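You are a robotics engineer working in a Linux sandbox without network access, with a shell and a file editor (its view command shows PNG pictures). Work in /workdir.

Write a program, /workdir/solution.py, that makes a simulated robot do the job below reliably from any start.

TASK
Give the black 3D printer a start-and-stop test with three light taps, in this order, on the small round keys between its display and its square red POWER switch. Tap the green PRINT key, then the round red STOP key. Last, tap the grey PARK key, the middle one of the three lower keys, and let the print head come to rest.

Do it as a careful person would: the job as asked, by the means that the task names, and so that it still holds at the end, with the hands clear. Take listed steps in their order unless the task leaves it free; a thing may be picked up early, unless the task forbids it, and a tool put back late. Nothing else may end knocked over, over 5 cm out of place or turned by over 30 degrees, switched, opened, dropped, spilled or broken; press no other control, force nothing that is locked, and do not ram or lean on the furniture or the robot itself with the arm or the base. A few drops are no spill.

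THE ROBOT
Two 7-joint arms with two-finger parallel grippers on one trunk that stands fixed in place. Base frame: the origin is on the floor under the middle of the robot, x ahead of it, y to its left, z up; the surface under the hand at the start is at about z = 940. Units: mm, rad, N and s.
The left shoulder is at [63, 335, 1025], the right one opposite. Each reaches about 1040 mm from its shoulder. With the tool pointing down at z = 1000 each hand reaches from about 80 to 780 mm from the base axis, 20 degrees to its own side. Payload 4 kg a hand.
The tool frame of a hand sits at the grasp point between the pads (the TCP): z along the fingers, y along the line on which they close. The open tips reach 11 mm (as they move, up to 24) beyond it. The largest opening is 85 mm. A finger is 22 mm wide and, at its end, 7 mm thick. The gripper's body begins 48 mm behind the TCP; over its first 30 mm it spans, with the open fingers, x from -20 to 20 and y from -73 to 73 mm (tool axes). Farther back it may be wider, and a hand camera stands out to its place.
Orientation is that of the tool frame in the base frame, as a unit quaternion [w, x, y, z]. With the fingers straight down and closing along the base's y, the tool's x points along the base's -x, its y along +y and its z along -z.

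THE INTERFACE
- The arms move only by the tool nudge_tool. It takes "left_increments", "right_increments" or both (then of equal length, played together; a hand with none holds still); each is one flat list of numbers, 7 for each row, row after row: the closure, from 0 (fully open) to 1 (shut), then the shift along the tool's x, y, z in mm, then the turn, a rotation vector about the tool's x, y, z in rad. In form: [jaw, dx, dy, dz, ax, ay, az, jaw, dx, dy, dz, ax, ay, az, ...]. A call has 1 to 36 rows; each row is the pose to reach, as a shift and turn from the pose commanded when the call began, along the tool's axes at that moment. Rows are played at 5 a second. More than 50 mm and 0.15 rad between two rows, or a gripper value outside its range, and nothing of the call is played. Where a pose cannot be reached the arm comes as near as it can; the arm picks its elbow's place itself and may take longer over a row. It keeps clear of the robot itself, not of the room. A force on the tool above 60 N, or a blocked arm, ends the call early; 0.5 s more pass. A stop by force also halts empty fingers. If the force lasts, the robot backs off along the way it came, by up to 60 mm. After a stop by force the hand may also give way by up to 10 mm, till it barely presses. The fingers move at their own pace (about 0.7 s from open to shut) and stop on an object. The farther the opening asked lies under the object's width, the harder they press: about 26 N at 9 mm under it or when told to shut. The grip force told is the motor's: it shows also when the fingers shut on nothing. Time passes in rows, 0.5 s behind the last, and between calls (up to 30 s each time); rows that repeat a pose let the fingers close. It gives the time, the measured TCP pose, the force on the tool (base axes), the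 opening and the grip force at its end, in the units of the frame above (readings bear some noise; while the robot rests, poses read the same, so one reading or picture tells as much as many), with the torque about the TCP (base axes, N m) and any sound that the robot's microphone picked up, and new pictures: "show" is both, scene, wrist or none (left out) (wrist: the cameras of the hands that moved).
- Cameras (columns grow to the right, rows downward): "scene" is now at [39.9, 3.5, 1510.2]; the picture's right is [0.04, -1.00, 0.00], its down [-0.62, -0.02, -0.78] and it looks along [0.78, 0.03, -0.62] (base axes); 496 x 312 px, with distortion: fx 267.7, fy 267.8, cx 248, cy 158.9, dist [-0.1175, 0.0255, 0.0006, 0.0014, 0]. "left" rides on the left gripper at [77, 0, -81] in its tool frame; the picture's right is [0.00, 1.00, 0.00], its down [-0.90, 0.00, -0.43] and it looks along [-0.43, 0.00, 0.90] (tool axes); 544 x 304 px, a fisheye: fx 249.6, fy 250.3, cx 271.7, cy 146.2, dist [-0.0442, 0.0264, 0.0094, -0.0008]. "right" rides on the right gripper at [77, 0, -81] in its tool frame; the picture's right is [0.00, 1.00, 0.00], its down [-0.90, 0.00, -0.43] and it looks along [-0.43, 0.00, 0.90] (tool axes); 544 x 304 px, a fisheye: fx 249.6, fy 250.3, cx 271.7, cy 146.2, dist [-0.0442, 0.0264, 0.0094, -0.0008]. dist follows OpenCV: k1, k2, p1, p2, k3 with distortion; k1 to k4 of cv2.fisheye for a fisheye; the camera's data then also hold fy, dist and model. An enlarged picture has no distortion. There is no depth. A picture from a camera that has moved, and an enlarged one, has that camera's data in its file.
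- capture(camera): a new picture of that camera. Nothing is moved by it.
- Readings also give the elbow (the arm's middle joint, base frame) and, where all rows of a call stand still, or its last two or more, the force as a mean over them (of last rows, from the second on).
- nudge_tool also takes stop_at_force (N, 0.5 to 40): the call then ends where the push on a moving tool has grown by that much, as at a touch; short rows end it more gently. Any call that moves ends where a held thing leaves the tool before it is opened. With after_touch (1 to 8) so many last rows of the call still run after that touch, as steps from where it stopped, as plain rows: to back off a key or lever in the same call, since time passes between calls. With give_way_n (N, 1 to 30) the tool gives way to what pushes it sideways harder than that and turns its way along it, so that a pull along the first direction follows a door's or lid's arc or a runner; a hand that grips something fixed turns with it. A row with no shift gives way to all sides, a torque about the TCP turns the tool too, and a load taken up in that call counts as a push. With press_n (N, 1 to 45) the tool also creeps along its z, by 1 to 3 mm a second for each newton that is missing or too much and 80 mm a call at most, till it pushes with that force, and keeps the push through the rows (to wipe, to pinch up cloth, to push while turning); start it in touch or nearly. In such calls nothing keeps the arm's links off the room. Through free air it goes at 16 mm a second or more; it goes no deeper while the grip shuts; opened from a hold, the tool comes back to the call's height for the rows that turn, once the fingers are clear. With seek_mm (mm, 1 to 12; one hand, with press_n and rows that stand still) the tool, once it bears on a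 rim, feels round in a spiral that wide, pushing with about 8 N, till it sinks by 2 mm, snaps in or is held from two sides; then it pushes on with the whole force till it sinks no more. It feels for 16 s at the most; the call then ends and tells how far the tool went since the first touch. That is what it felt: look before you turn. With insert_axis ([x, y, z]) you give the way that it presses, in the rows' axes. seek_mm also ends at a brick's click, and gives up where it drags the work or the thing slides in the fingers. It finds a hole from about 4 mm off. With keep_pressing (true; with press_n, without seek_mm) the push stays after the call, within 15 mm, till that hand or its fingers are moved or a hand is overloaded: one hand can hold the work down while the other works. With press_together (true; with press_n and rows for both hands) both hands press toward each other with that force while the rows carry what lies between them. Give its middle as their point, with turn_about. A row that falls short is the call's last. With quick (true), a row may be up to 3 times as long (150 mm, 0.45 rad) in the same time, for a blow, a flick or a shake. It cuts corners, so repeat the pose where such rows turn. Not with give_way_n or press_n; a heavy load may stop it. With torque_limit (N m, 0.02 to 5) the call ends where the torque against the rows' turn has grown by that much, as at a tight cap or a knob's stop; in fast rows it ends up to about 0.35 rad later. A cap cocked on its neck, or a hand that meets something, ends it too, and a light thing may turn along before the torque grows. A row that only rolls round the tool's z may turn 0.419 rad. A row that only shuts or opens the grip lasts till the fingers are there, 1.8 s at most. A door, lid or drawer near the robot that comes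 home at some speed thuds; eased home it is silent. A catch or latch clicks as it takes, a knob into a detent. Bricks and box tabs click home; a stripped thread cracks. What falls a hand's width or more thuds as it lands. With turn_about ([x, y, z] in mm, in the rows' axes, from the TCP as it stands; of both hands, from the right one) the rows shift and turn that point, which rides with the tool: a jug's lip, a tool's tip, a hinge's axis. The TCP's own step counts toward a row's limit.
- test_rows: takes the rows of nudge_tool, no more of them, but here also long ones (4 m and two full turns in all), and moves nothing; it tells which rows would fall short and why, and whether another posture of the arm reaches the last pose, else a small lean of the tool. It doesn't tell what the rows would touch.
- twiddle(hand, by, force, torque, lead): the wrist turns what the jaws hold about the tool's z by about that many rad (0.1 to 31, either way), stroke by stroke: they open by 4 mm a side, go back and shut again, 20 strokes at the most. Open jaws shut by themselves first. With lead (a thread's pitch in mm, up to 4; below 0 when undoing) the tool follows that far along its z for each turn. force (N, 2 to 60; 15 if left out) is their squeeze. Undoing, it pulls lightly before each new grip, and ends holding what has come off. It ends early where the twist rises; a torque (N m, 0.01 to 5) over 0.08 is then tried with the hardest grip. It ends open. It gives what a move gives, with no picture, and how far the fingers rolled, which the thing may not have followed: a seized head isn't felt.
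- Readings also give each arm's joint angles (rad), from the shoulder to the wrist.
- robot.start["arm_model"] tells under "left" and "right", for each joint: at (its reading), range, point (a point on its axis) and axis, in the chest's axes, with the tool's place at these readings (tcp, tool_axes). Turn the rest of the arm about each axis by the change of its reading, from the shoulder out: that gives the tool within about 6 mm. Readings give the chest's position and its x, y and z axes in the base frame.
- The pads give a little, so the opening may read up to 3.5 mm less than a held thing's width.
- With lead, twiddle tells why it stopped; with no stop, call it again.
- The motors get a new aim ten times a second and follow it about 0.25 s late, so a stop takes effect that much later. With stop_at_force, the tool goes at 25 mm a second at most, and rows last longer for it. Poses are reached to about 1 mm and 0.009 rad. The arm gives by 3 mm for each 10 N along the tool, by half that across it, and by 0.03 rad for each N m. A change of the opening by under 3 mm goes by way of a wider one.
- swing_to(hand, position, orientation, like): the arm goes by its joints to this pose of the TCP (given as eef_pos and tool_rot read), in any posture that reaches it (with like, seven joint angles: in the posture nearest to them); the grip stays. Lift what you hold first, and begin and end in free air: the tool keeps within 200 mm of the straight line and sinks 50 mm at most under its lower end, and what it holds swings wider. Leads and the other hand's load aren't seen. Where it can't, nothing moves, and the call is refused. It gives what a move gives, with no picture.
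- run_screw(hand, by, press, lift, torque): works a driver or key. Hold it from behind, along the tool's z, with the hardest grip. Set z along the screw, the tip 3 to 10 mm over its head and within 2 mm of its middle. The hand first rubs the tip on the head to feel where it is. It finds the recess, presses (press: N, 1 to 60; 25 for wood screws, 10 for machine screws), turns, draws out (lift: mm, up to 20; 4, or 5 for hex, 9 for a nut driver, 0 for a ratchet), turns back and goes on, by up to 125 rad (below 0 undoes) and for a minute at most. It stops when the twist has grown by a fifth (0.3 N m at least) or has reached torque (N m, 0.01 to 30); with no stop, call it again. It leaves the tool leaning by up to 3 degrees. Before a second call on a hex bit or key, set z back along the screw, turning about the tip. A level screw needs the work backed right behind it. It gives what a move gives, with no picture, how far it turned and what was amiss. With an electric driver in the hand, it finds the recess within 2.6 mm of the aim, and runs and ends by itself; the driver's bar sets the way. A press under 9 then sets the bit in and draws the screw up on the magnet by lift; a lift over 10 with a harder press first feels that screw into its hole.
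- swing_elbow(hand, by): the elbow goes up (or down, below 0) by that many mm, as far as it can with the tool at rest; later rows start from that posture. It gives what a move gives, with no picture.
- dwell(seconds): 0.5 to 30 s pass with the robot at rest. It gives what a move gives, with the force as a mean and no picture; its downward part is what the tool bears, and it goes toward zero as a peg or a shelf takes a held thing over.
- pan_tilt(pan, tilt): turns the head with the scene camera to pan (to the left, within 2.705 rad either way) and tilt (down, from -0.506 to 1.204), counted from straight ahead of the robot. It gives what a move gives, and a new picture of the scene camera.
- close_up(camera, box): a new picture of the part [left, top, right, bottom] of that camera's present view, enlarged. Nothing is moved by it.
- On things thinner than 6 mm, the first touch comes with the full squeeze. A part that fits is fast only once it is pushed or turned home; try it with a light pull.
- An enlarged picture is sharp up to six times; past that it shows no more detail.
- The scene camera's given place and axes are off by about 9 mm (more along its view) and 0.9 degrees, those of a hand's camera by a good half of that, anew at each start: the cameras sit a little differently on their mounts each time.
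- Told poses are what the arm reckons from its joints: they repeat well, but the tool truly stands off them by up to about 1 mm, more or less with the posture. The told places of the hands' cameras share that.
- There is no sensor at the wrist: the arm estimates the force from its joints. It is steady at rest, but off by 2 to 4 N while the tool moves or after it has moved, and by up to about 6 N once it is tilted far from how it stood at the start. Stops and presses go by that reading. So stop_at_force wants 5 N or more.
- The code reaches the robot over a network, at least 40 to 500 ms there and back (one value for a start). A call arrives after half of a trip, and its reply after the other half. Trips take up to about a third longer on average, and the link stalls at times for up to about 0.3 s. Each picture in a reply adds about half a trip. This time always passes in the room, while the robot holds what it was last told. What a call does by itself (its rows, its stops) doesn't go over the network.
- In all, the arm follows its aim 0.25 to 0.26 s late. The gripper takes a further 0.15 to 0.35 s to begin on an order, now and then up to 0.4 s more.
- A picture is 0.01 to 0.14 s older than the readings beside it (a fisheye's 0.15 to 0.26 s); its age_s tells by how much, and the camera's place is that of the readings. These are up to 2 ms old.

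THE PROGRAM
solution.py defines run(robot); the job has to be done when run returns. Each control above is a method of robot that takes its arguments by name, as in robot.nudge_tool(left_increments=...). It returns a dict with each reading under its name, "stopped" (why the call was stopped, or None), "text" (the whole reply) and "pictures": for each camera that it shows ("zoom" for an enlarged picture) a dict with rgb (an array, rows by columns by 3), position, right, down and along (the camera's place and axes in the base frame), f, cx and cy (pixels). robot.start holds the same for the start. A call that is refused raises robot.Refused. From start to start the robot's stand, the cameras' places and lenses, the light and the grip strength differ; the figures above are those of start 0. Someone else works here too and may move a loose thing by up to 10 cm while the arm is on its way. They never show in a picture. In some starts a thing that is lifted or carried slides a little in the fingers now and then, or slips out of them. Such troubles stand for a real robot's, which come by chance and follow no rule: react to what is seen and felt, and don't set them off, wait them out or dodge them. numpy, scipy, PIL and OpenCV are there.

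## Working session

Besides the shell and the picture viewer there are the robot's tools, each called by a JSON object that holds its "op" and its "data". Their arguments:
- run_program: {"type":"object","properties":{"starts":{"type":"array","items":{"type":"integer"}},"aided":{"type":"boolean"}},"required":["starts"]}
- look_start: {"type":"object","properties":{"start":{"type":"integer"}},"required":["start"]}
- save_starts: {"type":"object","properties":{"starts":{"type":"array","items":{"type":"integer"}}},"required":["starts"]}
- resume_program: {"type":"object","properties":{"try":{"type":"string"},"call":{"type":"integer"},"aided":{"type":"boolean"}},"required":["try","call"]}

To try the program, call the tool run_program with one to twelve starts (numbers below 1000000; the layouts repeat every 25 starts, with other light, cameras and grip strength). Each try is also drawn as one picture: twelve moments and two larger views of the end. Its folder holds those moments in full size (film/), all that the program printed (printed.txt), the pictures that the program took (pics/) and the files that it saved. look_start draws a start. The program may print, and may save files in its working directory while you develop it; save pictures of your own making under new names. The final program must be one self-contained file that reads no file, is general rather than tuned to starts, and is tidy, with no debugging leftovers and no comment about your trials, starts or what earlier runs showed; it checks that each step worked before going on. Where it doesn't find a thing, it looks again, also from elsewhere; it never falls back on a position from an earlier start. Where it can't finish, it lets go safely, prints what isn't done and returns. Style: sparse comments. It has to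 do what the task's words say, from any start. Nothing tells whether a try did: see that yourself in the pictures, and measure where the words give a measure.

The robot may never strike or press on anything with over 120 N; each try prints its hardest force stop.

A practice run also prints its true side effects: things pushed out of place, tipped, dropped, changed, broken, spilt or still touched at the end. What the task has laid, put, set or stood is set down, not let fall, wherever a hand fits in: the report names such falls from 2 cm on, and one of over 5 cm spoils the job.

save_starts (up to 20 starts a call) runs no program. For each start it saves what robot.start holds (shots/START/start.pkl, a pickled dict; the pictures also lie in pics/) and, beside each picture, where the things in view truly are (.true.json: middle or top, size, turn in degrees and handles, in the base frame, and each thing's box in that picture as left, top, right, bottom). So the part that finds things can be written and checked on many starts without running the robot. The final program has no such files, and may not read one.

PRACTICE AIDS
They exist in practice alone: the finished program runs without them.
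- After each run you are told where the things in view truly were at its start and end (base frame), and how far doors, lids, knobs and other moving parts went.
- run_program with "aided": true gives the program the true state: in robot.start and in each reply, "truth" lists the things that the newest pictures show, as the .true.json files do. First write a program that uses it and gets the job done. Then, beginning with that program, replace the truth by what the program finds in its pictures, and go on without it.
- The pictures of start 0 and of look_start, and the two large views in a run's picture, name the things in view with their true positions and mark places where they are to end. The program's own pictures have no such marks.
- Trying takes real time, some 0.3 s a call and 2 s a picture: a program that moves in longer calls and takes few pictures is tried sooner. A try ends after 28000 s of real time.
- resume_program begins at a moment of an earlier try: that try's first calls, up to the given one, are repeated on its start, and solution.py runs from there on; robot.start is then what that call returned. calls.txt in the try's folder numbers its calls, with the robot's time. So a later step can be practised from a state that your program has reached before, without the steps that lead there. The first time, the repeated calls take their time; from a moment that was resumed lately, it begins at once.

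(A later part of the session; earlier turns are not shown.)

{"op": "run_program", "data": {"starts": [104,206,307,409,510,613,715,819,922,1024]}}

```text
start 104: the program ran to its end; ended at 70 s after 41 calls; force stops 0; side effects: none; picture: runs/013_start104/film.png
truly, at the start (base frame, mm): cylinder middle [560.0, 200.0, 1013.0], turned 90.0 degrees; finished tray middle [560.0, 200.0, 957.0], turned 92.0 degrees; bench scale tare button middle [514.0, 390.0, 959.0], slid to -0.0 (shut 0.0, open 2.0)
truly, at the end (base frame, mm): printer print key middle [881.0, 14.0, 1112.0], slid to -0.0 (shut 0.0, open 3.0); printer stop key middle [881.0, -38.0, 1112.0], slid to -0.0 (shut 0.0, open 3.0); printer park key middle [881.0, -12.0, 1078.0], slid to -0.0 (shut 0.0, open 3.0); cylinder middle [560.0, 200.0, 1013.0], turned 90.0 degrees; printer heat key middle [881.0, -43.0, 1078.0], slid to -0.0 (shut 0.0, open 3.0); printer home key middle [881.0, 19.0, 1078.0], slid to -0.0 (shut 0.0, open 3.0); gauge ring middle [735.0, 160.0, 952.0], turned 90.0 degrees; finished tray middle [560.0, 200.0, 957.0], turned 92.0 degrees; printer power switch middle [879.0, 5.0, 1009.0], turned to 12.0 degrees (shut -12.0, open 12.0); upright cable chain middle [929.0, -94.0, 1155.0], slid to 0.5 (shut -2.0, open 168.0); print platform middle [860.0, -217.0, 1036.0], slid to 0.0 (shut 0.0, open 160.0); bench scale tare button middle [514.0, 390.0, 959.0], slid to -0.0 (shut 0.0, open 2.0); bristle brush middle [860.0, 160.0, 957.0], turned -170.0 degrees; cube with shifted layers middle [681.0, 277.0, 952.0], turned 136.0 degrees; glue stick cap middle [790.0, 285.0, 1022.0], turned -100.0 degrees; filament printer middle [956.0, -183.0, 1212.0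], turned 90.0 degrees
truly, parts that move: bench scale tare button slides from 0 (shut) to 2 (open) mm: -0 at the start, -0 to -0 on the way, -0 at the end; printer print key slides from 0 (shut) to 3 (open) mm: -0 at the start, -0 to -0 on the way, -0 at the end; printer stop key slides from 0 (shut) to 3 (open) mm: -0 at the start, -0 to -0 on the way, -0 at the end; printer park key slides from 0 (shut) to 3 (open) mm: -0 at the start, -0 to -0 on the way, -0 at the end; printer heat key slides from 0 (shut) to 3 (open) mm: -0 at the start, -0 to -0 on the way, -0 at the end; printer home key slides from 0 (shut) to 3 (open) mm: -0 at the start, -0 to -0 on the way, -0 at the end; printer power switch turns from -12 (shut) to 12 (open) degrees: 12 at the start, 12 to 12 on the way, 12 at the end; upright cable chain slides from -2 (shut) to 168 (open) mm: 0 at the start, 0 to 52.7 on the way, 0.5 at the end
Before the test the display reads Ready
PRINT tapped: a click heard, the display reads Heating
STOP tapped: a click heard, the display reads Ready
PARK tapped: a click heard, the display reads Parking
The print head is at rest, the display reads Parked

start 206: the program ran to its end; ended at 75 s after 41 calls; force stops 0; side effects: none; picture: runs/013_start206/film.png
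truly, at the start (base frame, mm): printer print key middle [831.0, 64.0, 1112.0], slid to -0.0 (shut 0.0, open 3.0); printer stop key middle [831.0, 12.0, 1112.0], slid to -0.0 (shut 0.0, open 3.0); printer park key middle [831.0, 38.0, 1078.0], slid to -0.0 (shut 0.0, open 3.0); cylinder middle [510.0, 250.0, 1013.0], turned 90.0 degrees; finished tray middle [510.0, 250.0, 957.0], turned 92.0 degrees; bench scale tare button middle [464.0, 440.0, 959.0], slid to -0.0 (shut 0.0, open 2.0); cube with shifted layers middle [631.0, 327.0, 952.0], turned 136.0 degrees; gauge ring middle [685.0, 210.0, 952.0], turned 90.0 degrees
truly, at the end (base frame, mm): printer print key middle [831.0, 64.0, 1112.0], slid to -0.0 (shut 0.0, open 3.0); printer stop key middle [831.0, 12.0, 1112.0], slid to -0.0 (shut 0.0, open 3.0); printer park key middle [831.0, 38.0, 1078.0], slid to -0.0 (shut 0.0, open 3.0); cylinder middle [510.0, 250.0, 1013.0], turned 90.0 degrees; printer heat key middle [831.0, 7.0, 1078.0], slid to -0.0 (shut 0.0, open 3.0); printer home key middle [831.0, 69.0, 1078.0], slid to -0.0 (shut 0.0, open 3.0); gauge ring middle [685.0, 210.0, 952.0], turned 90.0 degrees; finished tray middle [510.0, 250.0, 957.0], turned 92.0 degrees; printer power switch middle [829.0, 55.0, 1009.0], turned to 12.0 degrees (shut -12.0, open 12.0); upright cable chain middle [879.0, -44.0, 1155.0], slid to 0.5 (shut -2.0, open 168.0); bench scale tare button middle [464.0, 440.0, 959.0], slid to -0.0 (shut 0.0, open 2.0); print platform middle [810.0, -168.0, 1036.0], slid to 0.1 (shut 0.0, open 160.0); bristle brush middle [810.0, 210.0, 957.0], turned -170.0 degrees; cube with shifted layers middle [631.0, 327.0, 952.0], turned 136.0 degrees; glue stick cap middle [740.0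, 335.0, 1022.0], turned -100.0 degrees; filament printer middle [906.0, -134.0, 1212.0], turned 90.0 degrees
truly, parts that move: printer print key slides from 0 (shut) to 3 (open) mm: -0 at the start, -0 to -0 on the way, -0 at the end; printer stop key slides from 0 (shut) to 3 (open) mm: -0 at the start, -0 to -0 on the way, -0 at the end; printer park key slides from 0 (shut) to 3 (open) mm: -0 at the start, -0 to -0 on the way, -0 at the end; bench scale tare button slides from 0 (shut) to 2 (open) mm: -0 at the start, -0 to -0 on the way, -0 at the end; printer home key slides from 0 (shut) to 3 (open) mm: -0 at the start, -0 to -0 on the way, -0 at the end; printer heat key slides from 0 (shut) to 3 (open) mm: -0 at the start, -0 to -0 on the way, -0 at the end; printer power switch turns from -12 (shut) to 12 (open) degrees: 12 at the start, 12 to 12 on the way, 12 at the end; upright cable chain slides from -2 (shut) to 168 (open) mm: 0 at the start, 0 to 58.2 on the way, 0.5 at the end
Before the test the display reads Ready
PRINT tapped: a click heard, the display reads Heating
STOP tapped: a click heard, the display reads Ready
PARK tapped: a click heard, the display reads Parking
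The print head is at rest, the display reads Parked

start 307: the program ran to its end; ended at 60 s after 41 calls; force stops 0; side effects: none; picture: runs/013_start307/film.png
truly, at the start (base frame, mm): cylinder middle [560.0, 200.0, 1013.0], turned 90.0 degrees; finished tray middle [560.0, 200.0, 957.0], turned 92.0 degrees; bench scale tare button middle [514.0, 390.0, 959.0], slid to -0.0 (shut 0.0, open 2.0); cube with shifted layers middle [681.0, 277.0, 952.0], turned 136.0 degrees
truly, at the end (base frame, mm): printer print key middle [881.0, 14.0, 1112.0], slid to -0.0 (shut 0.0, open 3.0); printer stop key middle [881.0, -38.0, 1112.0], slid to -0.0 (shut 0.0, open 3.0); printer park key middle [881.0, -12.0, 1078.0], slid to -0.0 (shut 0.0, open 3.0); cylinder middle [560.0, 200.0, 1013.0], turned 90.0 degrees; printer home key middle [881.0, 19.0, 1078.0], slid to -0.0 (shut 0.0, open 3.0); printer heat key middle [881.0, -43.0, 1078.0], slid to -0.0 (shut 0.0, open 3.0); gauge ring middle [735.0, 160.0, 952.0], turned 90.0 degrees; finished tray middle [560.0, 200.0, 957.0], turned 92.0 degrees; printer power switch middle [879.0, 5.0, 1009.0], turned to 12.0 degrees (shut -12.0, open 12.0); upright cable chain middle [929.0, -94.0, 1155.0], slid to 0.5 (shut -2.0, open 168.0); print platform middle [860.0, -218.0, 1036.0], slid to 0.0 (shut 0.0, open 160.0); bench scale tare button middle [514.0, 390.0, 959.0], slid to -0.0 (shut 0.0, open 2.0); bristle brush middle [860.0, 160.0, 957.0], turned -170.0 degrees; cube with shifted layers middle [681.0, 277.0, 952.0], turned 136.0 degrees; glue stick cap middle [790.0, 285.0, 1022.0], turned -100.0 degrees; glue stick middle [790.0, 285.0, 982.0], turned -100.0 degrees
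truly, parts that move: bench scale tare button slides from 0 (shut) to 2 (open) mm: -0 at the start, -0 to -0 on the way, -0 at the end; printer print key slides from 0 (shut) to 3 (open) mm: -0 at the start, -0 to -0 on the way, -0 at the end; printer stop key slides from 0 (shut) to 3 (open) mm: -0 at the start, -0 to -0 on the way, -0 at the end; printer park key slides from 0 (shut) to 3 (open) mm: -0 at the start, -0 to -0 on the way, -0 at the end; printer heat key slides from 0 (shut) to 3 (open) mm: -0 at the start, -0 to -0 on the way, -0 at the end; printer home key slides from 0 (shut) to 3 (open) mm: -0 at the start, -0 to -0 on the way, -0 at the end; printer power switch turns from -12 (shut) to 12 (open) degrees: 12 at the start, 12 to 12 on the way, 12 at the end; upright cable chain slides from -2 (shut) to 168 (open) mm: 0 at the start, 0 to 48.3 on the way, 0.5 at the end
Before the test the display reads Ready
PRINT tapped: a click heard, the display reads Heating
STOP tapped: a click heard, the display reads Ready
PARK tapped: a click heard, the display reads Parking
The print head is at rest, the display reads Parked

start 409: the program ran to its end; ended at 69 s after 41 calls; force stops 0; side effects: none; picture: runs/013_start409/film.png
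truly, at the start (base frame, mm): printer stop key middle [831.0, 12.0, 1112.0], slid to -0.0 (shut 0.0, open 3.0); printer park key middle [831.0, 38.0, 1078.0], slid to -0.0 (shut 0.0, open 3.0); cylinder middle [510.0, 250.0, 1013.0], turned 90.0 degrees; finished tray middle [510.0, 250.0, 957.0], turned 92.0 degrees; bench scale tare button middle [464.0, 440.0, 959.0], slid to -0.0 (shut 0.0, open 2.0); cube with shifted layers middle [631.0, 327.0, 952.0], turned 136.0 degrees
truly, at the end (base frame, mm): printer print key middle [831.0, 64.0, 1112.0], slid to -0.0 (shut 0.0, open 3.0); printer stop key middle [831.0, 12.0, 1112.0], slid to -0.0 (shut 0.0, open 3.0); printer park key middle [831.0, 38.0, 1078.0], slid to -0.0 (shut 0.0, open 3.0); cylinder middle [510.0, 250.0, 1013.0], turned 90.0 degrees; printer heat key middle [831.0, 7.0, 1078.0], slid to -0.0 (shut 0.0, open 3.0); printer home key middle [831.0, 69.0, 1078.0], slid to -0.0 (shut 0.0, open 3.0); gauge ring middle [685.0, 210.0, 952.0], turned 90.0 degrees; finished tray middle [510.0, 250.0, 957.0], turned 92.0 degrees; printer power switch middle [829.0, 55.0, 1009.0], turned to 12.0 degrees (shut -12.0, open 12.0); upright cable chain middle [879.0, -44.0, 1155.0], slid to 0.5 (shut -2.0, open 168.0); print platform middle [810.0, -168.0, 1036.0], slid to 0.0 (shut 0.0, open 160.0); bristle brush middle [810.0, 210.0, 957.0], turned -170.0 degrees; cube with shifted layers middle [631.0, 327.0, 952.0], turned 136.0 degrees; bench scale tare button middle [464.0, 440.0, 959.0], slid to -0.0 (shut 0.0, open 2.0); glue stick cap middle [740.0, 335.0, 1022.0], turned -100.0 degrees; filament printer middle [906.0, -133.0, 1212.0], turned 90.0 degrees
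truly, parts that move: printer stop key slides from 0 (shut) to 3 (open) mm: -0 at the start, -0 to -0 on the way, -0 at the end; printer park key slides from 0 (shut) to 3 (open) mm: -0 at the start, -0 to -0 on the way, -0 at the end; bench scale tare button slides from 0 (shut) to 2 (open) mm: -0 at the start, -0 to -0 on the way, -0 at the end; printer print key slides from 0 (shut) to 3 (open) mm: -0 at the start, -0 to -0 on the way, -0 at the end; printer heat key slides from 0 (shut) to 3 (open) mm: -0 at the start, -0 to -0 on the way, -0 at the end; printer home key slides from 0 (shut) to 3 (open) mm: -0 at the start, -0 to -0 on the way, -0 at the end; printer power switch turns from -12 (shut) to 12 (open) degrees: 12 at the start, 12 to 12 on the way, 12 at the end; upright cable chain slides from -2 (shut) to 168 (open) mm: 0 at the start, 0 to 54.5 on the way, 0.5 at the end
Before the test the display reads Ready
PRINT tapped: a click heard, the display reads Heating
STOP tapped: a click heard, the display reads Ready
PARK tapped: a click heard, the display reads Parking
The print head is at rest, the display reads Parked

start 510: the program ran to its end; ended at 75 s after 41 calls; force stops 0; side effects: none; picture: runs/013_start510/film.png
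truly, at the start (base frame, mm): printer stop key middle [881.0, -38.0, 1112.0], slid to -0.0 (shut 0.0, open 3.0); printer park key middle [881.0, -12.0, 1078.0], slid to -0.0 (shut 0.0, open 3.0); cylinder middle [560.0, 200.0, 1013.0], turned 90.0 degrees; finished tray middle [560.0, 200.0, 957.0], turned 92.0 degrees; bench scale tare button middle [514.0, 390.0, 959.0], slid to -0.0 (shut 0.0, open 2.0)
truly, at the end (base frame, mm): printer print key middle [881.0, 14.0, 1112.0], slid to -0.0 (shut 0.0, open 3.0); printer stop key middle [881.0, -38.0, 1112.0], slid to -0.0 (shut 0.0, open 3.0); printer park key middle [881.0, -12.0, 1078.0], slid to -0.0 (shut 0.0, open 3.0); cylinder middle [560.0, 200.0, 1013.0], turned 90.0 degrees; printer heat key middle [881.0, -43.0, 1078.0], slid to -0.0 (shut 0.0, open 3.0); printer home key middle [881.0, 19.0, 1078.0], slid to -0.0 (shut 0.0, open 3.0); gauge ring middle [735.0, 160.0, 952.0], turned 90.0 degrees; finished tray middle [560.0, 200.0, 957.0], turned 92.0 degrees; printer power switch middle [879.0, 5.0, 1009.0], turned to 12.0 degrees (shut -12.0, open 12.0); upright cable chain middle [929.0, -94.0, 1155.0], slid to 0.5 (shut -2.0, open 168.0); print platform middle [860.0, -218.0, 1036.0], slid to 0.1 (shut 0.0, open 160.0); bench scale tare button middle [514.0, 390.0, 959.0], slid to -0.0 (shut 0.0, open 2.0); bristle brush middle [860.0, 160.0, 957.0], turned -170.0 degrees; cube with shifted layers middle [681.0, 277.0, 952.0], turned 136.0 degrees; glue stick cap middle [790.0, 285.0, 1022.0], turned -100.0 degrees; filament printer middle [956.0, -184.0, 1212.0], turned 90.0 degrees
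truly, parts that move: printer stop key slides from 0 (shut) to 3 (open) mm: -0 at the start, -0 to -0 on the way, -0 at the end; printer park key slides from 0 (shut) to 3 (open) mm: -0 at the start, -0 to -0 on the way, -0 at the end; bench scale tare button slides from 0 (shut) to 2 (open) mm: -0 at the start, -0 to -0 on the way, -0 at the end; printer print key slides from 0 (shut) to 3 (open) mm: -0 at the start, -0 to -0 on the way, -0 at the end; printer heat key slides from 0 (shut) to 3 (open) mm: -0 at the start, -0 to -0 on the way, -0 at the end; printer home key slides from 0 (shut) to 3 (open) mm: -0 at the start, -0 to -0 on the way, -0 at the end; printer power switch turns from -12 (shut) to 12 (open) degrees: 12 at the start, 12 to 12 on the way, 12 at the end; upright cable chain slides from -2 (shut) to 168 (open) mm: 0 at the start, 0 to 62.3 on the way, 0.5 at the end
Before the test the display reads Ready
PRINT tapped: a click heard, the display reads Heating
STOP tapped: a click heard, the display reads Ready
PARK tapped: a click heard, the display reads Parking
The print head is at rest, the display reads Parked

start 613: the program ran to its end; ended at 76 s after 41 calls; force stops 0; side effects: none; picture: runs/013_start613/film.png
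truly, at the start (base frame, mm): cylinder middle [560.0, 200.0, 1013.0], turned 90.0 degrees; finished tray middle [560.0, 200.0, 957.0], turned 92.0 degrees; bench scale tare button middle [514.0, 390.0, 959.0], slid to -0.0 (shut 0.0, open 2.0); cube with shifted layers middle [681.0, 277.0, 952.0], turned 136.0 degrees
truly, at the end (base frame, mm): printer print key middle [881.0, 14.0, 1112.0], slid to -0.0 (shut 0.0, open 3.0); printer stop key middle [881.0, -38.0, 1112.0], slid to -0.0 (shut 0.0, open 3.0); printer park key middle [881.0, -12.0, 1078.0], slid to -0.0 (shut 0.0, open 3.0); cylinder middle [560.0, 200.0, 1013.0], turned 90.0 degrees; printer heat key middle [881.0, -43.0, 1078.0], slid to -0.0 (shut 0.0, open 3.0); printer home key middle [881.0, 19.0, 1078.0], slid to -0.0 (shut 0.0, open 3.0); gauge ring middle [735.0, 160.0, 952.0], turned 90.0 degrees; finished tray middle [560.0, 200.0, 957.0], turned 92.0 degrees; printer power switch middle [879.0, 5.0, 1009.0], turned to 12.0 degrees (shut -12.0, open 12.0); upright cable chain middle [929.0, -94.0, 1155.0], slid to 0.5 (shut -2.0, open 168.0); print platform middle [860.0, -218.0, 1036.0], slid to 0.0 (shut 0.0, open 160.0); bench scale tare button middle [514.0, 390.0, 959.0], slid to -0.0 (shut 0.0, open 2.0); bristle brush middle [860.0, 160.0, 957.0], turned -170.0 degrees; cube with shifted layers middle [681.0, 277.0, 952.0], turned 136.0 degrees; glue stick cap middle [790.0, 285.0, 1022.0], turned -100.0 degrees; filament printer middle [956.0, -184.0, 1212.0], turned 90.0 degrees
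truly, parts that move: bench scale tare button slides from 0 (shut) to 2 (open) mm: -0 at the start, -0 to -0 on the way, -0 at the end; printer print key slides from 0 (shut) to 3 (open) mm: -0 at the start, -0 to -0 on the way, -0 at the end; printer stop key slides from 0 (shut) to 3 (open) mm: -0 at the start, -0 to -0 on the way, -0 at the end; printer park key slides from 0 (shut) to 3 (open) mm: -0 at the start, -0 to -0 on the way, -0 at the end; printer home key slides from 0 (shut) to 3 (open) mm: -0 at the start, -0 to -0 on the way, -0 at the end; printer heat key slides from 0 (shut) to 3 (open) mm: -0 at the start, -0 to -0 on the way, -0 at the end; printer power switch turns from -12 (shut) to 12 (open) degrees: 12 at the start, 12 to 12 on the way, 12 at the end; upright cable chain slides from -2 (shut) to 168 (open) mm: 0 at the start, 0 to 56.8 on the way, 0.5 at the end
Before the test the display reads Ready
PRINT tapped: a click heard, the display reads Heating
STOP tapped: a click heard, the display reads Ready
PARK tapped: a click heard, the display reads Parking
The print head is at rest, the display reads Parked

start 715: the program ran to its end; ended at 72 s after 41 calls; force stops 0; side effects: none; picture: runs/013_start715/film.png
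truly, at the start (base frame, mm): printer stop key middle [831.0, -38.0, 1112.0], slid to -0.0 (shut 0.0, open 3.0); cylinder middle [510.0, 200.0, 1013.0], turned 90.0 degrees; finished tray middle [510.0, 200.0, 957.0], turned 92.0 degrees; bench scale tare button middle [464.0, 390.0, 959.0], slid to -0.0 (shut 0.0, open 2.0); cube with shifted layers middle [631.0, 277.0, 952.0], turned 136.0 degrees; gauge ring middle [685.0, 160.0, 952.0], turned 90.0 degrees; bench scale middle [550.0, 445.0, 949.0], turned -90.0 degrees
truly, at the end (base frame, mm): printer print key middle [831.0, 14.0, 1112.0], slid to -0.0 (shut 0.0, open 3.0); printer stop key middle [831.0, -38.0, 1112.0], slid to -0.0 (shut 0.0, open 3.0); printer park key middle [831.0, -12.0, 1078.0], slid to -0.0 (shut 0.0, open 3.0); cylinder middle [510.0, 200.0, 1013.0], turned 90.0 degrees; printer heat key middle [831.0, -43.0, 1078.0], slid to -0.0 (shut 0.0, open 3.0); printer home key middle [831.0, 19.0, 1078.0], slid to -0.0 (shut 0.0, open 3.0); gauge ring middle [685.0, 160.0, 952.0], turned 90.0 degrees; finished tray middle [510.0, 200.0, 957.0], turned 92.0 degrees; printer power switch middle [829.0, 5.0, 1009.0], turned to 12.0 degrees (shut -12.0, open 12.0); bench scale tare button middle [464.0, 390.0, 959.0], slid to -0.0 (shut 0.0, open 2.0); upright cable chain middle [879.0, -94.0, 1155.0], slid to 0.5 (shut -2.0, open 168.0); print platform middle [810.0, -218.0, 1036.0], slid to 0.1 (shut 0.0, open 160.0); bristle brush middle [810.0, 160.0, 957.0], turned -170.0 degrees; cube with shifted layers middle [631.0, 277.0, 952.0], turned 136.0 degrees; glue stick cap middle [740.0, 285.0, 1022.0], turned -100.0 degrees; filament printer middle [906.0, -184.0, 1212.0], turned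 90.0 degrees
truly, parts that move: printer stop key slides from 0 (shut) to 3 (open) mm: -0 at the start, -0 to -0 on the way, -0 at the end; bench scale tare button slides from 0 (shut) to 2 (open) mm: -0 at the start, -0 to -0 on the way, -0 at the end; printer print key slides from 0 (shut) to 3 (open) mm: -0 at the start, -0 to -0 on the way, -0 at the end; printer park key slides from 0 (shut) to 3 (open) mm: -0 at the start, -0 to -0 on the way, -0 at the end; printer home key slides from 0 (shut) to 3 (open) mm: -0 at the start, -0 to -0 on the way, -0 at the end; printer heat key slides from 0 (shut) to 3 (open) mm: -0 at the start, -0 to -0 on the way, -0 at the end; printer power switch turns from -12 (shut) to 12 (open) degrees: 12 at the start, 12 to 12 on the way, 12 at the end; upright cable chain slides from -2 (shut) to 168 (open) mm: 0 at the start, 0 to 58.5 on the way, 0.5 at the end
Before the test the display reads Ready
PRINT tapped: a click heard, the display reads Heating
STOP tapped: a click heard, the display reads Ready
PARK tapped: a click heard, the display reads Parking
The print head is at rest, the display reads Parked

start 819: the program ran to its end; ended at 67 s after 41 calls; force stops 0; side effects: none; picture: runs/013_start819/film.png
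truly, at the start (base frame, mm): cylinder middle [510.0, 200.0, 1013.0], turned 90.0 degrees; finished tray middle [510.0, 200.0, 957.0], turned 92.0 degrees; bench scale tare button middle [464.0, 390.0, 959.0], slid to -0.0 (shut 0.0, open 2.0); cube with shifted layers middle [631.0, 277.0, 952.0], turned 136.0 degrees; gauge ring middle [685.0, 160.0, 952.0], turned 90.0 degrees; bench scale middle [550.0, 445.0, 949.0], turned -90.0 degrees
truly, at the end (base frame, mm): printer print key middle [831.0, 14.0, 1112.0], slid to -0.0 (shut 0.0, open 3.0); printer stop key middle [831.0, -38.0, 1112.0], slid to -0.0 (shut 0.0, open 3.0); printer park key middle [831.0, -12.0, 1078.0], slid to -0.0 (shut 0.0, open 3.0); cylinder middle [510.0, 200.0, 1013.0], turned 90.0 degrees; printer heat key middle [831.0, -43.0, 1078.0], slid to -0.0 (shut 0.0, open 3.0); printer home key middle [831.0, 19.0, 1078.0], slid to -0.0 (shut 0.0, open 3.0); gauge ring middle [685.0, 160.0, 952.0], turned 90.0 degrees; finished tray middle [510.0, 200.0, 957.0], turned 92.0 degrees; printer power switch middle [829.0, 5.0, 1009.0], turned to 12.0 degrees (shut -12.0, open 12.0); bench scale tare button middle [464.0, 390.0, 959.0], slid to -0.0 (shut 0.0, open 2.0); upright cable chain middle [879.0, -94.0, 1155.0], slid to 0.5 (shut -2.0, open 168.0); print platform middle [810.0, -218.0, 1036.0], slid to 0.0 (shut 0.0, open 160.0); bristle brush middle [810.0, 160.0, 957.0], turned -170.0 degrees; cube with shifted layers middle [631.0, 277.0, 952.0], turned 136.0 degrees; glue stick cap middle [740.0, 285.0, 1022.0], turned -100.0 degrees; bench scale middle [550.0, 445.0, 949.0], turned -90.0 degrees
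truly, parts that move: bench scale tare button slides from 0 (shut) to 2 (open) mm: -0 at the start, -0 to -0 on the way, -0 at the end; printer print key slides from 0 (shut) to 3 (open) mm: -0 at the start, -0 to -0 on the way, -0 at the end; printer stop key slides from 0 (shut) to 3 (open) mm: -0 at the start, -0 to -0 on the way, -0 at the end; printer park key slides from 0 (shut) to 3 (open) mm: -0 at the start, -0 to -0 on the way, -0 at the end; printer home key slides from 0 (shut) to 3 (open) mm: -0 at the start, -0 to -0 on the way, -0 at the end; printer heat key slides from 0 (shut) to 3 (open) mm: -0 at the start, -0 to -0 on the way, -0 at the end; printer power switch turns from -12 (shut) to 12 (open) degrees: 12 at the start, 12 to 12 on the way, 12 at the end; upright cable chain slides from -2 (shut) to 168 (open) mm: 0 at the start, 0 to 51.8 on the way, 0.5 at the end
Before the test the display reads Ready
PRINT tapped: a click heard, the display reads Heating
STOP tapped: a click heard, the display reads Ready
PARK tapped: a click heard, the display reads Parking
The print head is at rest, the display reads Parked

start 922: the program ran to its end; ended at 84 s after 41 calls; force stops 0; side effects: none; picture: runs/013_start922/film.png
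truly, at the start (base frame, mm): printer stop key middle [831.0, -38.0, 1112.0], slid to -0.0 (shut 0.0, open 3.0); printer park key middle [831.0, -12.0, 1078.0], slid to -0.0 (shut 0.0, open 3.0); cylinder middle [510.0, 200.0, 1013.0], turned 90.0 degrees; finished tray middle [510.0, 200.0, 957.0], turned 92.0 degrees; bench scale tare button middle [464.0, 390.0, 959.0], slid to -0.0 (shut 0.0, open 2.0); cube with shifted layers middle [631.0, 277.0, 952.0], turned 136.0 degrees
truly, at the end (base frame, mm): printer print key middle [831.0, 14.0, 1112.0], slid to -0.0 (shut 0.0, open 3.0); printer stop key middle [831.0, -38.0, 1112.0], slid to -0.0 (shut 0.0, open 3.0); printer park key middle [831.0, -12.0, 1078.0], slid to -0.0 (shut 0.0, open 3.0); cylinder middle [510.0, 200.0, 1013.0], turned 90.0 degrees; printer home key middle [831.0, 19.0, 1078.0], slid to -0.0 (shut 0.0, open 3.0); printer heat key middle [831.0, -43.0, 1078.0], slid to -0.0 (shut 0.0, open 3.0); gauge ring middle [685.0, 160.0, 952.0], turned 90.0 degrees; finished tray middle [510.0, 200.0, 957.0], turned 92.0 degrees; printer power switch middle [829.0, 5.0, 1009.0], turned to 12.0 degrees (shut -12.0, open 12.0); upright cable chain middle [879.0, -94.0, 1155.0], slid to 0.5 (shut -2.0, open 168.0); print platform middle [810.0, -218.0, 1036.0], slid to 0.0 (shut 0.0, open 160.0); bench scale tare button middle [464.0, 390.0, 959.0], slid to -0.0 (shut 0.0, open 2.0); bristle brush middle [810.0, 160.0, 957.0], turned -170.0 degrees; cube with shifted layers middle [631.0, 277.0, 952.0], turned 136.0 degrees; glue stick cap middle [740.0, 285.0, 1022.0], turned -100.0 degrees; glue stick middle [740.0, 285.0, 982.0], turned -100.0 degrees
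truly, parts that move: printer stop key slides from 0 (shut) to 3 (open) mm: -0 at the start, -0 to -0 on the way, -0 at the end; printer park key slides from 0 (shut) to 3 (open) mm: -0 at the start, -0 to -0 on the way, -0 at the end; bench scale tare button slides from 0 (shut) to 2 (open) mm: -0 at the start, -0 to -0 on the way, -0 at the end; printer print key slides from 0 (shut) to 3 (open) mm: -0 at the start, -0 to -0 on the way, -0 at the end; printer heat key slides from 0 (shut) to 3 (open) mm: -0 at the start, -0 to -0 on the way, -0 at the end; printer home key slides from 0 (shut) to 3 (open) mm: -0 at the start, -0 to -0 on the way, -0 at the end; printer power switch turns from -12 (shut) to 12 (open) degrees: 12 at the start, 12 to 12 on the way, 12 at the end; upright cable chain slides from -2 (shut) to 168 (open) mm: 0 at the start, 0 to 66.8 on the way, 0.5 at the end
Before the test the display reads Ready
PRINT tapped: a click heard, the display reads Heating
STOP tapped: a click heard, the display reads Ready
PARK tapped: a click heard, the display reads Parking
The print head is at rest, the display reads Parked

start 1024: the program ran to its end; ended at 63 s after 41 calls; force stops 0; side effects: none; picture: runs/013_start1024/film.png
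truly, at the start (base frame, mm): printer print key middle [831.0, 14.0, 1112.0], slid to -0.0 (shut 0.0, open 3.0); printer park key middle [831.0, -12.0, 1078.0], slid to -0.0 (shut 0.0, open 3.0); cylinder middle [510.0, 200.0, 1013.0], turned 90.0 degrees; finished tray middle [510.0, 200.0, 957.0], turned 92.0 degrees; bench scale tare button middle [464.0, 390.0, 959.0], slid to -0.0 (shut 0.0, open 2.0); cube with shifted layers middle [631.0, 277.0, 952.0], turned 136.0 degrees; gauge ring middle [685.0, 160.0, 952.0], turned 90.0 degrees
truly, at the end (base frame, mm): printer print key middle [831.0, 14.0, 1112.0], slid to -0.0 (shut 0.0, open 3.0); printer stop key middle [831.0, -38.0, 1112.0], slid to -0.0 (shut 0.0, open 3.0); printer park key middle [831.0, -12.0, 1078.0], slid to -0.0 (shut 0.0, open 3.0); cylinder middle [510.0, 200.0, 1013.0], turned 90.0 degrees; printer home key middle [831.0, 19.0, 1078.0], slid to -0.0 (shut 0.0, open 3.0); printer heat key middle [831.0, -43.0, 1078.0], slid to -0.0 (shut 0.0, open 3.0); gauge ring middle [685.0, 160.0, 952.0], turned 90.0 degrees; finished tray middle [510.0, 200.0, 957.0], turned 92.0 degrees; printer power switch middle [829.0, 5.0, 1009.0], turned to 12.0 degrees (shut -12.0, open 12.0); bench scale tare button middle [464.0, 390.0, 959.0], slid to -0.0 (shut 0.0, open 2.0); upright cable chain middle [879.0, -94.0, 1155.0], slid to 0.5 (shut -2.0, open 168.0); print platform middle [810.0, -218.0, 1036.0], slid to 0.0 (shut 0.0, open 160.0); bristle brush middle [810.0, 160.0, 957.0], turned -170.0 degrees; cube with shifted layers middle [631.0, 277.0, 952.0], turned 136.0 degrees; glue stick cap middle [740.0, 285.0, 1022.0], turned -100.0 degrees; bench scale middle [550.0, 445.0, 949.0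], turned -90.0 degrees
truly, parts that move: printer print key slides from 0 (shut) to 3 (open) mm: -0 at the start, -0 to -0 on the way, -0 at the end; printer park key slides from 0 (shut) to 3 (open) mm: -0 at the start, -0 to -0 on the way, -0 at the end; bench scale tare button slides from 0 (shut) to 2 (open) mm: -0 at the start, -0 to -0 on the way, -0 at the end; printer stop key slides from 0 (shut) to 3 (open) mm: -0 at the start, -0 to -0 on the way, -0 at the end; printer home key slides from 0 (shut) to 3 (open) mm: -0 at the start, -0 to -0 on the way, -0 at the end; printer heat key slides from 0 (shut) to 3 (open) mm: -0 at the start, -0 to -0 on the way, -0 at the end; printer power switch turns from -12 (shut) to 12 (open) degrees: 12 at the start, 12 to 12 on the way, 12 at the end; upright cable chain slides from -2 (shut) to 168 (open) mm: 0 at the start, 0 to 51.4 on the way, 0.5 at the end
Before the test the display reads Ready
PRINT tapped: a click heard, the display reads Heating
STOP tapped: a click heard, the display reads Ready
PARK tapped: a click heard, the display reads Parking
The print head is at rest, the display reads Parked
```

```bash
cd /workdir && cmp solution.py final.py && echo same && wc -l solution.py && cat solution.py
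```

```text
same
379 solution.py
"""Start-and-stop test of the 3D printer: tap PRINT, STOP and PARK with the shut right hand."""
import itertools

import cv2
import numpy as np
from scipy.optimize import least_squares
from scipy.spatial.transform import Rotation

# Panel frame (mm): origin on the face of PARK, x into the panel, y to the left, z up.
KEYS = {"PRINT": (0, 26, 34), "STOP": (0, -26, 34), "HEAT": (0, -31, 0),
        "HOME": (0, 31, 0), "PARK": (0, 0, 0)}
KEY_MIDDLES = np.array(list(KEYS.values()), float) + (2.5, 0, 0)
KEY_DIAMETER = 17.0
DISPLAY_CORNERS = [(5, 36, 87), (5, -36, 87), (5, -36, 62), (5, 36, 62)]
PANEL_MIDDLE = (0, 0, 40)
HEAD_SPACE = (80, -200, 150)

# First word on the display: width in capital heights, has a descender, stands alone.
WORDS = {"Ready": (4.15, True, False), "Heating": (5.05, True, False), "Print": (3.2, False, False),
         "Parking": (5.1, True, True), "Parked": (4.6, False, False)}
TAPS = [("PRINT", ("Heating", "Print")), ("STOP", ("Ready",)), ("PARK", ("Parking", "Parked"))]

TIP = np.array([8.0, 0.0, 24.0])  # leading edge of the shut fingers, tool frame
PITCH = np.radians(15)
ELBOW_UP = [0.95, 0.46, 0.0, 1.68, 1.68, 0.91, -2.1]
FAR, MIDWAY, NEAR = (-180, 0, 70), (-110, 0, 45), (-60, 0, 25)
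VIEWPOINTS = [FAR, (-210, -60, 90), (-210, 60, 90)]
SURVEY = [(MIDWAY, 0.25, 0.12), (MIDWAY, -0.75, 0.12), (MIDWAY, -0.7, -0.45),
          (MIDWAY, 0.45, -0.45), (NEAR, 0, 0)]  # place, roll, yaw
STAND_OFF, TAP_DEPTH, TAP_STEP, TAP_FORCE = 6.0, 4.6, 1.0, 6.0
CLEARANCE = 240.0
AS_TOLD = np.zeros(6)


class Failed(Exception):
    pass


def turn(x=0.0, y=0.0, z=0.0):
    return Rotation.from_rotvec([x, y, z]).as_matrix()


def camera_axes(picture):
    return np.column_stack([picture["right"], picture["down"], picture["along"]])


def to_base(panel, points):
    """A panel's pose is (x, y, z, yaw)."""
    return np.asarray(points, float) @ turn(z=panel[3]).T + panel[:3]


def project(picture, points, mount=AS_TOLD):
    """Pinhole projection; mount is the camera's shift and turn from its told place."""
    local = ((points - picture["position"]) @ camera_axes(picture) - mount[:3]) @ turn(*mount[3:])
    return picture["f"] * local[..., :2] / local[..., 2:] + (picture["cx"], picture["cy"])


def colour_name(colour):
    r, g, b = colour
    if g > 1.15 * r and g > 1.3 * b:
        return "green"
    if r > 1.9 * b and r > g:
        return "red" if g - b < 0.25 * (r - b) else "orange"
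    return "grey"


def round_blobs(rgb):
    """Bright round spots as (centre, diameter, colour)."""
    smooth = cv2.GaussianBlur(rgb, (0, 0), 1.0)
    value = smooth.max(axis=2)
    white = np.percentile(value, 99.5)
    disc = cv2.getStructuringElement(cv2.MORPH_ELLIPSE, (7, 7))
    found = []
    for level in (0.35, 0.45, 0.55, 0.25, 0.65):
        mask = cv2.morphologyEx((value > level * white).astype(np.uint8), cv2.MORPH_OPEN, disc)
        count, labels, stats, centres = cv2.connectedComponentsWithStats(mask)
        for i in range(1, count):
            area = stats[i, cv2.CC_STAT_AREA]
            if not 50 < area < 12000 or any(np.linalg.norm(centres[i] - c) < d / 2 for c, d, _ in found):
                continue
            rows, columns = np.nonzero(labels == i)
            minor, major = 4 * np.sqrt(np.linalg.eigvalsh(np.cov(columns, rows)))
            if minor > 0.6 * major and area > 0.95 * np.pi / 4 * minor * major:
                colour = colour_name(np.median(smooth[rows, columns], axis=0))
                found.append((centres[i], np.sqrt(minor * major), colour))
    return found


def find_keys(rgb):
    """Pixels of the five keys in the order of KEYS, or None."""
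    blobs = round_blobs(rgb)
    layout = np.column_stack([-KEY_MIDDLES[:, 1:], np.ones(len(KEYS))])
    candidates = [[blob for blob in blobs if blob[2] == colour] for colour in ("green", "red", "orange")]
    for coloured in itertools.product(*candidates):
        affine = np.linalg.solve(layout[:3], np.array([blob[0] for blob in coloured]))
        most, least = np.linalg.svd(affine[:2], compute_uv=False)
        if np.linalg.det(affine[:2]) <= 0 or least < 0.5 * most:
            continue
        size = KEY_DIAMETER * np.sqrt(most * least)
        expected = layout @ affine
        keys = [min(blobs, key=lambda blob: np.linalg.norm(blob[0] - place)) for place in expected]
        if all(np.linalg.norm(centre - place) < 0.8 * size and 0.65 < diameter / size < 1.5
               for (centre, diameter, _), place in zip(keys, expected)):
            return np.array([blob[0] for blob in keys])
    return None


def misses(views, panel, mount):
    """How far the keys of a posed panel lie from those seen, in mm at the panel."""
    return np.concatenate([
        (project(picture, to_base(panel, KEY_MIDDLES), mount) - pixels).ravel()
        * np.linalg.norm(panel[:3] - picture["position"]) / picture["f"] for picture, pixels in views])


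def fit_panel(views, guess, mount=AS_TOLD):
    """The panel's pose and the worst miss."""
    def cost(panel):
        return np.append(misses(views, panel, mount), 4 * (panel[3] - guess[3]))
    panel = least_squares(cost, guess, x_scale=[1, 1, 1, 0.01]).x
    return panel, np.abs(misses(views, panel, mount)).max()


def fit_panel_and_mount(views, guess):
    """The panel's pose, the hand camera's mount and the worst miss."""
    spread = np.array([5, 5, 5, 0.008, 0.008, 0.008])

    def cost(both):
        return np.append(misses(views, both[:4], both[4:]), 0.4 * both[4:] / spread)
    both = least_squares(cost, np.r_[guess, AS_TOLD], x_scale=np.r_[1, 1, 1, 0.01, spread]).x
    return both[:4], both[4:], np.abs(misses(views, both[:4], both[4:])).max()


def word_shape(picture, panel, mount):
    """Shape of the display's first word, as in WORDS, or None."""
    width, height = 576, 200
    corners = project(picture, to_base(panel, DISPLAY_CORNERS), mount)
    upright = np.float32([(0, 0), (width, 0), (width, height), (0, height)])
    warp = cv2.getPerspectiveTransform(np.float32(corners), upright)
    flat = cv2.warpPerspective(picture["rgb"], warp, (width, height))
    light = cv2.GaussianBlur(flat.min(axis=2), (0, 0), 1.5)
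    dark, bright = np.percentile(light, (30, 97))
    ink = light > (dark + bright) / 2
    columns = np.flatnonzero(ink.sum(axis=0) > 2)
    if bright < dark + 30 or len(columns) < width / 4:
        return None
    capital = np.flatnonzero(ink[:, columns[0]:columns[0] + 10].any(axis=1))
    size = np.ptp(capital) + 1
    spaces = np.flatnonzero(np.diff(columns) > 0.33 * size)
    end = columns[spaces[0] if len(spaces) else -1]
    lowest = np.flatnonzero(ink[:, columns[0]:end + 1].any(axis=1))[-1]
    return (end - columns[0]) / size, lowest > capital[-1] + 0.15 * size, len(spaces) == 0


def read_display(picture, panel, mount):
    shape = word_shape(picture, panel, mount)
    for word, known in WORDS.items():
        if shape and abs(shape[0] - known[0]) < 0.4 and shape[1:] == known[1:]:
            return word
    return None


def changed(before, after):
    a, b = (cv2.GaussianBlur(rgb.mean(axis=2), (0, 0), 1.5) for rgb in (before, after))
    return np.mean(np.abs(a / a.mean() - b / b.mean()) > 0.4) > 0.001


class Job:
    def __init__(self, robot):
        self.robot = robot
        self.now = robot.start
        self.panel = None
        self.mount = AS_TOLD
        self.at_panel = False
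        self.scene = robot.start["pictures"]["scene"]
        self.lens = robot.start["pictures"]["right"]
        position, axes = self.pose("right")
        self.camera_offset = axes.T @ (self.lens["position"] - position)
        self.camera_turn = axes.T @ camera_axes(self.lens)

    def pose(self, hand):
        w, x, y, z = self.now[hand + "_tool_rot"]
        return np.array(self.now[hand + "_eef_pos"], float), Rotation.from_quat([x, y, z, w]).as_matrix()

    def check_arrival(self, hand, position):
        if self.now["stopped"] or np.linalg.norm(self.pose(hand)[0] - position) > 10:
            raise Failed(f"the {hand} hand did not get where it was sent ({self.now['stopped']})")

    def move(self, hand, position, axes, jaw=1.0):
        start, start_axes = self.pose(hand)
        shift = start_axes.T @ (position - start)
        twist = Rotation.from_matrix(start_axes.T @ axes).as_rotvec()
        if np.linalg.norm(shift) < 2 and np.linalg.norm(twist) < 0.025:
            return
        steps = min(int(max(np.linalg.norm(shift) / 25, np.linalg.norm(twist) / 0.12)) + 1, 35)
        rows = [[jaw, *(shift * k / steps), *(twist * k / steps)] for k in [*range(1, steps + 1), steps]]
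        self.now = self.robot.nudge_tool(**{hand + "_increments": np.ravel(rows).tolist()})
        self.check_arrival(hand, position)

    def tool_pose(self, tip, roll=0.0, yaw=0.0):
        """Tool pose that puts the fingertips at a point of the panel frame, with the camera on top."""
        level = np.array([[0, 0, 1], [0, -1, 0], [1, 0, 0]])
        axes = turn(z=self.panel[3] + yaw) @ turn(y=PITCH) @ level @ turn(z=roll)
        return to_base(self.panel, tip) - axes @ TIP, axes

    def reach(self, tip, roll=0.0, yaw=0.0):
        self.move("right", *self.tool_pose(tip, roll, yaw))

    def zoom(self, camera, centre, half_width, half_height):
        height, width = self.robot.start["pictures"][camera]["rgb"].shape[:2]
        u = np.clip(centre[0], half_width, width - half_width)
        v = np.clip(centre[1], half_height, height - half_height)
        box = [int(u - half_width), int(v - half_height), int(u + half_width), int(v + half_height)]
        return self.robot.close_up(camera=camera, box=box)["pictures"]["zoom"]

    def hand_view(self):
        """An enlarged hand picture of the panel with its keys' pixels, or None."""
        position, axes = self.pose("right")
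        local = self.camera_turn.T @ (axes.T @ (to_base(self.panel, PANEL_MIDDLE) - position) - self.camera_offset)
        aside = max(np.hypot(*local[:2]), 1e-6)
        centre = self.lens["f"] * np.arctan2(aside, local[2]) * local[:2] / aside + (self.lens["cx"], self.lens["cy"])
        for radius in (75, 100, 160):
            half = min(self.lens["f"] * np.arctan2(radius, np.linalg.norm(local)), 145)
            picture = self.zoom("right", centre, half, half)
            pixels = find_keys(picture["rgb"])
            if pixels is not None:
                return picture, pixels
        return None

    def get_ready(self):
        position, axes = self.pose("left")
        aside = np.array([position[0] - 30, max(position[1], 360), position[2] + 20])
        self.move("left", aside, turn(z=0.5) @ axes, jaw=0.0)
        for _ in range(2):
            self.now = self.robot.nudge_tool(right_increments=[1, 0, 0, 0, 0, 0, 0] * 3)
            if self.now["right_finger_gap"] < 3:
                return
        raise Failed("the right fingers did not shut")

    def scene_view(self, centre):
        """Poses the panel from a part of the head's picture, if it shows there."""
        picture = self.zoom("scene", centre, 76, 48)
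        pixels = find_keys(picture["rgb"])
        if pixels is None:
            return False
        ray = camera_axes(picture) @ np.append((pixels[-1] - (picture["cx"], picture["cy"])) / picture["f"], 1)
        depth = picture["f"] * np.linalg.norm(KEY_MIDDLES[0] - KEY_MIDDLES[1]) / np.linalg.norm(pixels[0] - pixels[1])
        guess = np.append(picture["position"] + depth * ray, 0)
        views = [(picture, pixels)]
        closer = self.zoom("scene", project(self.scene, guess[:3]), 42, 26)
        pixels = find_keys(closer["rgb"])
        if pixels is not None:
            views.append((closer, pixels))
        self.panel, miss = fit_panel(views, guess)
        return miss < 3

    def find_panel(self):
        tiles = sorted(itertools.product((0, -110, 110), (0, -60, 60)), key=np.linalg.norm)
        for pan, tilt in ((0, 0.5), (0.4, 0.4), (-0.4, 0.6)):
            self.now = self.robot.pan_tilt(pan=pan, tilt=tilt)
            self.scene = self.now["pictures"]["scene"]
            if any(self.scene_view((self.scene["cx"] + du, self.scene["cy"] + dv)) for du, dv in tiles):
                return
        raise Failed("the printer's keys were not found")

    def face_panel(self):
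        """Swings by the joints, so that the elbow stays high and the wrist has room to roll."""
        for viewpoint in VIEWPOINTS:
            position, axes = self.tool_pose(viewpoint)
            x, y, z, w = Rotation.from_matrix(axes).as_quat().tolist()
            try:
                self.now = self.robot.swing_to(hand="right", position=position.tolist(),
                                               orientation=[w, x, y, z], like=ELBOW_UP)
            except self.robot.Refused:
                continue
            self.check_arrival("right", position)
            self.at_panel = True
            return
        raise Failed("the right hand cannot be brought before the panel")

    def locate(self, viewpoints):
        """Poses the panel anew from the first viewpoint that shows it; returns that view."""
        for viewpoint in viewpoints:
            self.reach(viewpoint)
            view = self.hand_view()
            if view:
                panel, miss = fit_panel([view], self.panel, self.mount)
                if miss < 2:
                    self.panel = panel
                    return view
        raise Failed("the hand camera did not find the keys")

    def survey(self):
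        """Rolled and yawed views tell the camera's offset on its mount from the panel's place."""
        for _ in range(3):
            views = [self.locate(VIEWPOINTS)]
            for place in SURVEY:
                self.reach(*place)
                view = self.hand_view()
                if view:
                    views.append(view)
            panel, mount, miss = fit_panel_and_mount(views, self.panel)
            if len(views) >= len(SURVEY) and miss < 2:
                self.panel, self.mount = panel, mount
                return
        raise Failed("the keys' place could not be measured")

    def status(self):
        """Looks at the panel again; returns the display's first word, or None."""
        for viewpoint in (NEAR, MIDWAY):
            picture, _ = self.locate([viewpoint, *VIEWPOINTS])
            word = read_display(picture, self.panel, self.mount)
            if word:
                return word
        return None

    def tap(self, key, depth):
        """Creeps onto the key and backs off in the same call; tells whether it clicked."""
        def before_key(x):
            return self.tool_pose(np.add(KEYS[key], (x, 0, 0)))
        self.move("right", *before_key(-STAND_OFF))
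        start, axes = self.pose("right")
        marks = [*np.arange(TAP_STEP - STAND_OFF, depth, TAP_STEP), depth, depth, depth - 5, depth - 10]
        rows = [[1, *(axes.T @ (before_key(x)[0] - start)), 0, 0, 0] for x in marks]
        self.now = self.robot.nudge_tool(right_increments=np.ravel(rows).tolist(),
                                         stop_at_force=TAP_FORCE, after_touch=2)
        return any(line.startswith("heard") and "click" in line for line in self.now["text"].splitlines())

    def press(self, key, answers):
        for attempt in range(4):
            clicked = self.tap(key, TAP_DEPTH + 2 * attempt)
            word = self.status()
            if word not in answers:
                self.now = self.robot.dwell(seconds=1)
                word = self.status()
            if word in answers or (clicked and word is None):
                print(f"{key} tapped: {'a' if clicked else 'no'} click heard, the display reads {word}")
                return
        raise Failed(f"the printer did not answer to {key}")

    def await_rest(self):
        def head_picture():
            return self.zoom("scene", project(self.scene, to_base(self.panel, HEAD_SPACE)), 76, 56)["rgb"]
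        self.reach(FAR)
        for _ in range(20):
            word = read_display(self.locate(VIEWPOINTS)[0], self.panel, self.mount)
            before = head_picture()
            self.now = self.robot.dwell(seconds=2)
            if not changed(before, head_picture()) and word in ("Parked", None):
                print(f"The print head is at rest, the display reads {word}")
                return
        raise Failed("the print head was not seen to come to rest")

    def withdraw(self):
        if self.at_panel:
            position, axes = self.pose("right")
            inward = turn(z=self.panel[3])[:, 0]
            gap = (self.panel[:3] - position - axes @ TIP) @ inward
            self.move("right", position - max(CLEARANCE - gap, 0) * inward, axes)


def run(robot):
    job = Job(robot)
    undone = [f"tap {key}" for key, _ in TAPS] + ["see the print head at rest"]
    try:
        job.get_ready()
        job.find_panel()
        job.face_panel()
        job.survey()
        print(f"Before the test the display reads {job.status()}")
        for key, answers in TAPS:
            job.press(key, answers)
            undone.pop(0)
        job.await_rest()
    except (Failed, robot.Refused) as trouble:
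        print(f"Not done: {', '.join(undone)}. Reason: {trouble}")
    try:
        job.withdraw()
    except (Failed, robot.Refused) as trouble:
        print(f"The hand could not be drawn further back: {trouble}")
```

```bash
cd /workdir && ls runs | tail -15 && ls runs/013_start922 runs/013_start922/pics && cat runs/013_start922/printed.txt && cat grid.py
```

```text
010_start1
010_start2
010_start3
011_start0
012_start0
013_start1024
013_start104
013_start206
013_start307
013_start409
013_start510
013_start613
013_start715
013_start819
013_start922
runs/013_start922:
calls.txt
film
film.png
pics
printed.txt
solution.py

runs/013_start922/pics:
000_left.json
000_left.png
000_right.json
000_right.png
000_scene.json
000_scene.png
004_scene.json
004_scene.png
005_zoom.json
005_zoom.png
006_zoom.json
006_zoom.png
009_zoom.json
009_zoom.png
011_zoom.json
011_zoom.png
014_zoom.json
014_zoom.png
016_zoom.json
016_zoom.png
019_zoom.json
019_zoom.png
021_zoom.json
021_zoom.png
024_zoom.json
024_zoom.png
029_zoom.json
029_zoom.png
034_zoom.json
034_zoom.png
039_zoom.json
039_zoom.png
042_zoom.json
042_zoom.png
043_zoom.json
043_zoom.png
045_zoom.json
045_zoom.png
047_zoom.json
047_zoom.png
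048_zoom.json
048_zoom.png
050_zoom.json
050_zoom.png
Before the test the display reads Ready
PRINT tapped: a click heard, the display reads Heating
STOP tapped: a click heard, the display reads Ready
PARK tapped: a click heard, the display reads Parking
The print head is at rest, the display reads Parked
import sys,cv2,numpy as np,glob,os
def grid(files,cols=3,out='m.png',s=1):
    ims=[]
    for f in files:
        im=cv2.imread(f); c=np.zeros((312,544,3),np.uint8)
        if im.shape[0]>312 or im.shape[1]>544:
            k=min(312/im.shape[0],544/im.shape[1]); im=cv2.resize(im,None,fx=k,fy=k,interpolation=cv2.INTER_AREA)[:312,:544]
        c[:im.shape[0],:im.shape[1]]=im
        if s!=1:c=cv2.resize(c,None,fx=s,fy=s,interpolation=cv2.INTER_CUBIC if s>1 else cv2.INTER_AREA)
        cv2.putText(c,f.split('/')[-3][-10:]+' '+os.path.basename(f)[:-4],(3,14),0,0.45,(0,255,255),1)
        ims.append(c)
    while len(ims)%cols: ims.append(np.zeros_like(ims[0]))
    cv2.imwrite(out,np.vstack([np.hstack(ims[i:i+cols]) for i in range(0,len(ims),cols)]))
if __name__=='__main__':
    grid(sys.argv[3:],int(sys.argv[1]),s=float(sys.argv[2]))
```

```bash
cd /workdir && python3 grid.py 4 0.8 $(for d in runs/013_start*; do ls $d/pics/*zoom.png | tail -3 | head -1; done)
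```

```text
(no output)
```

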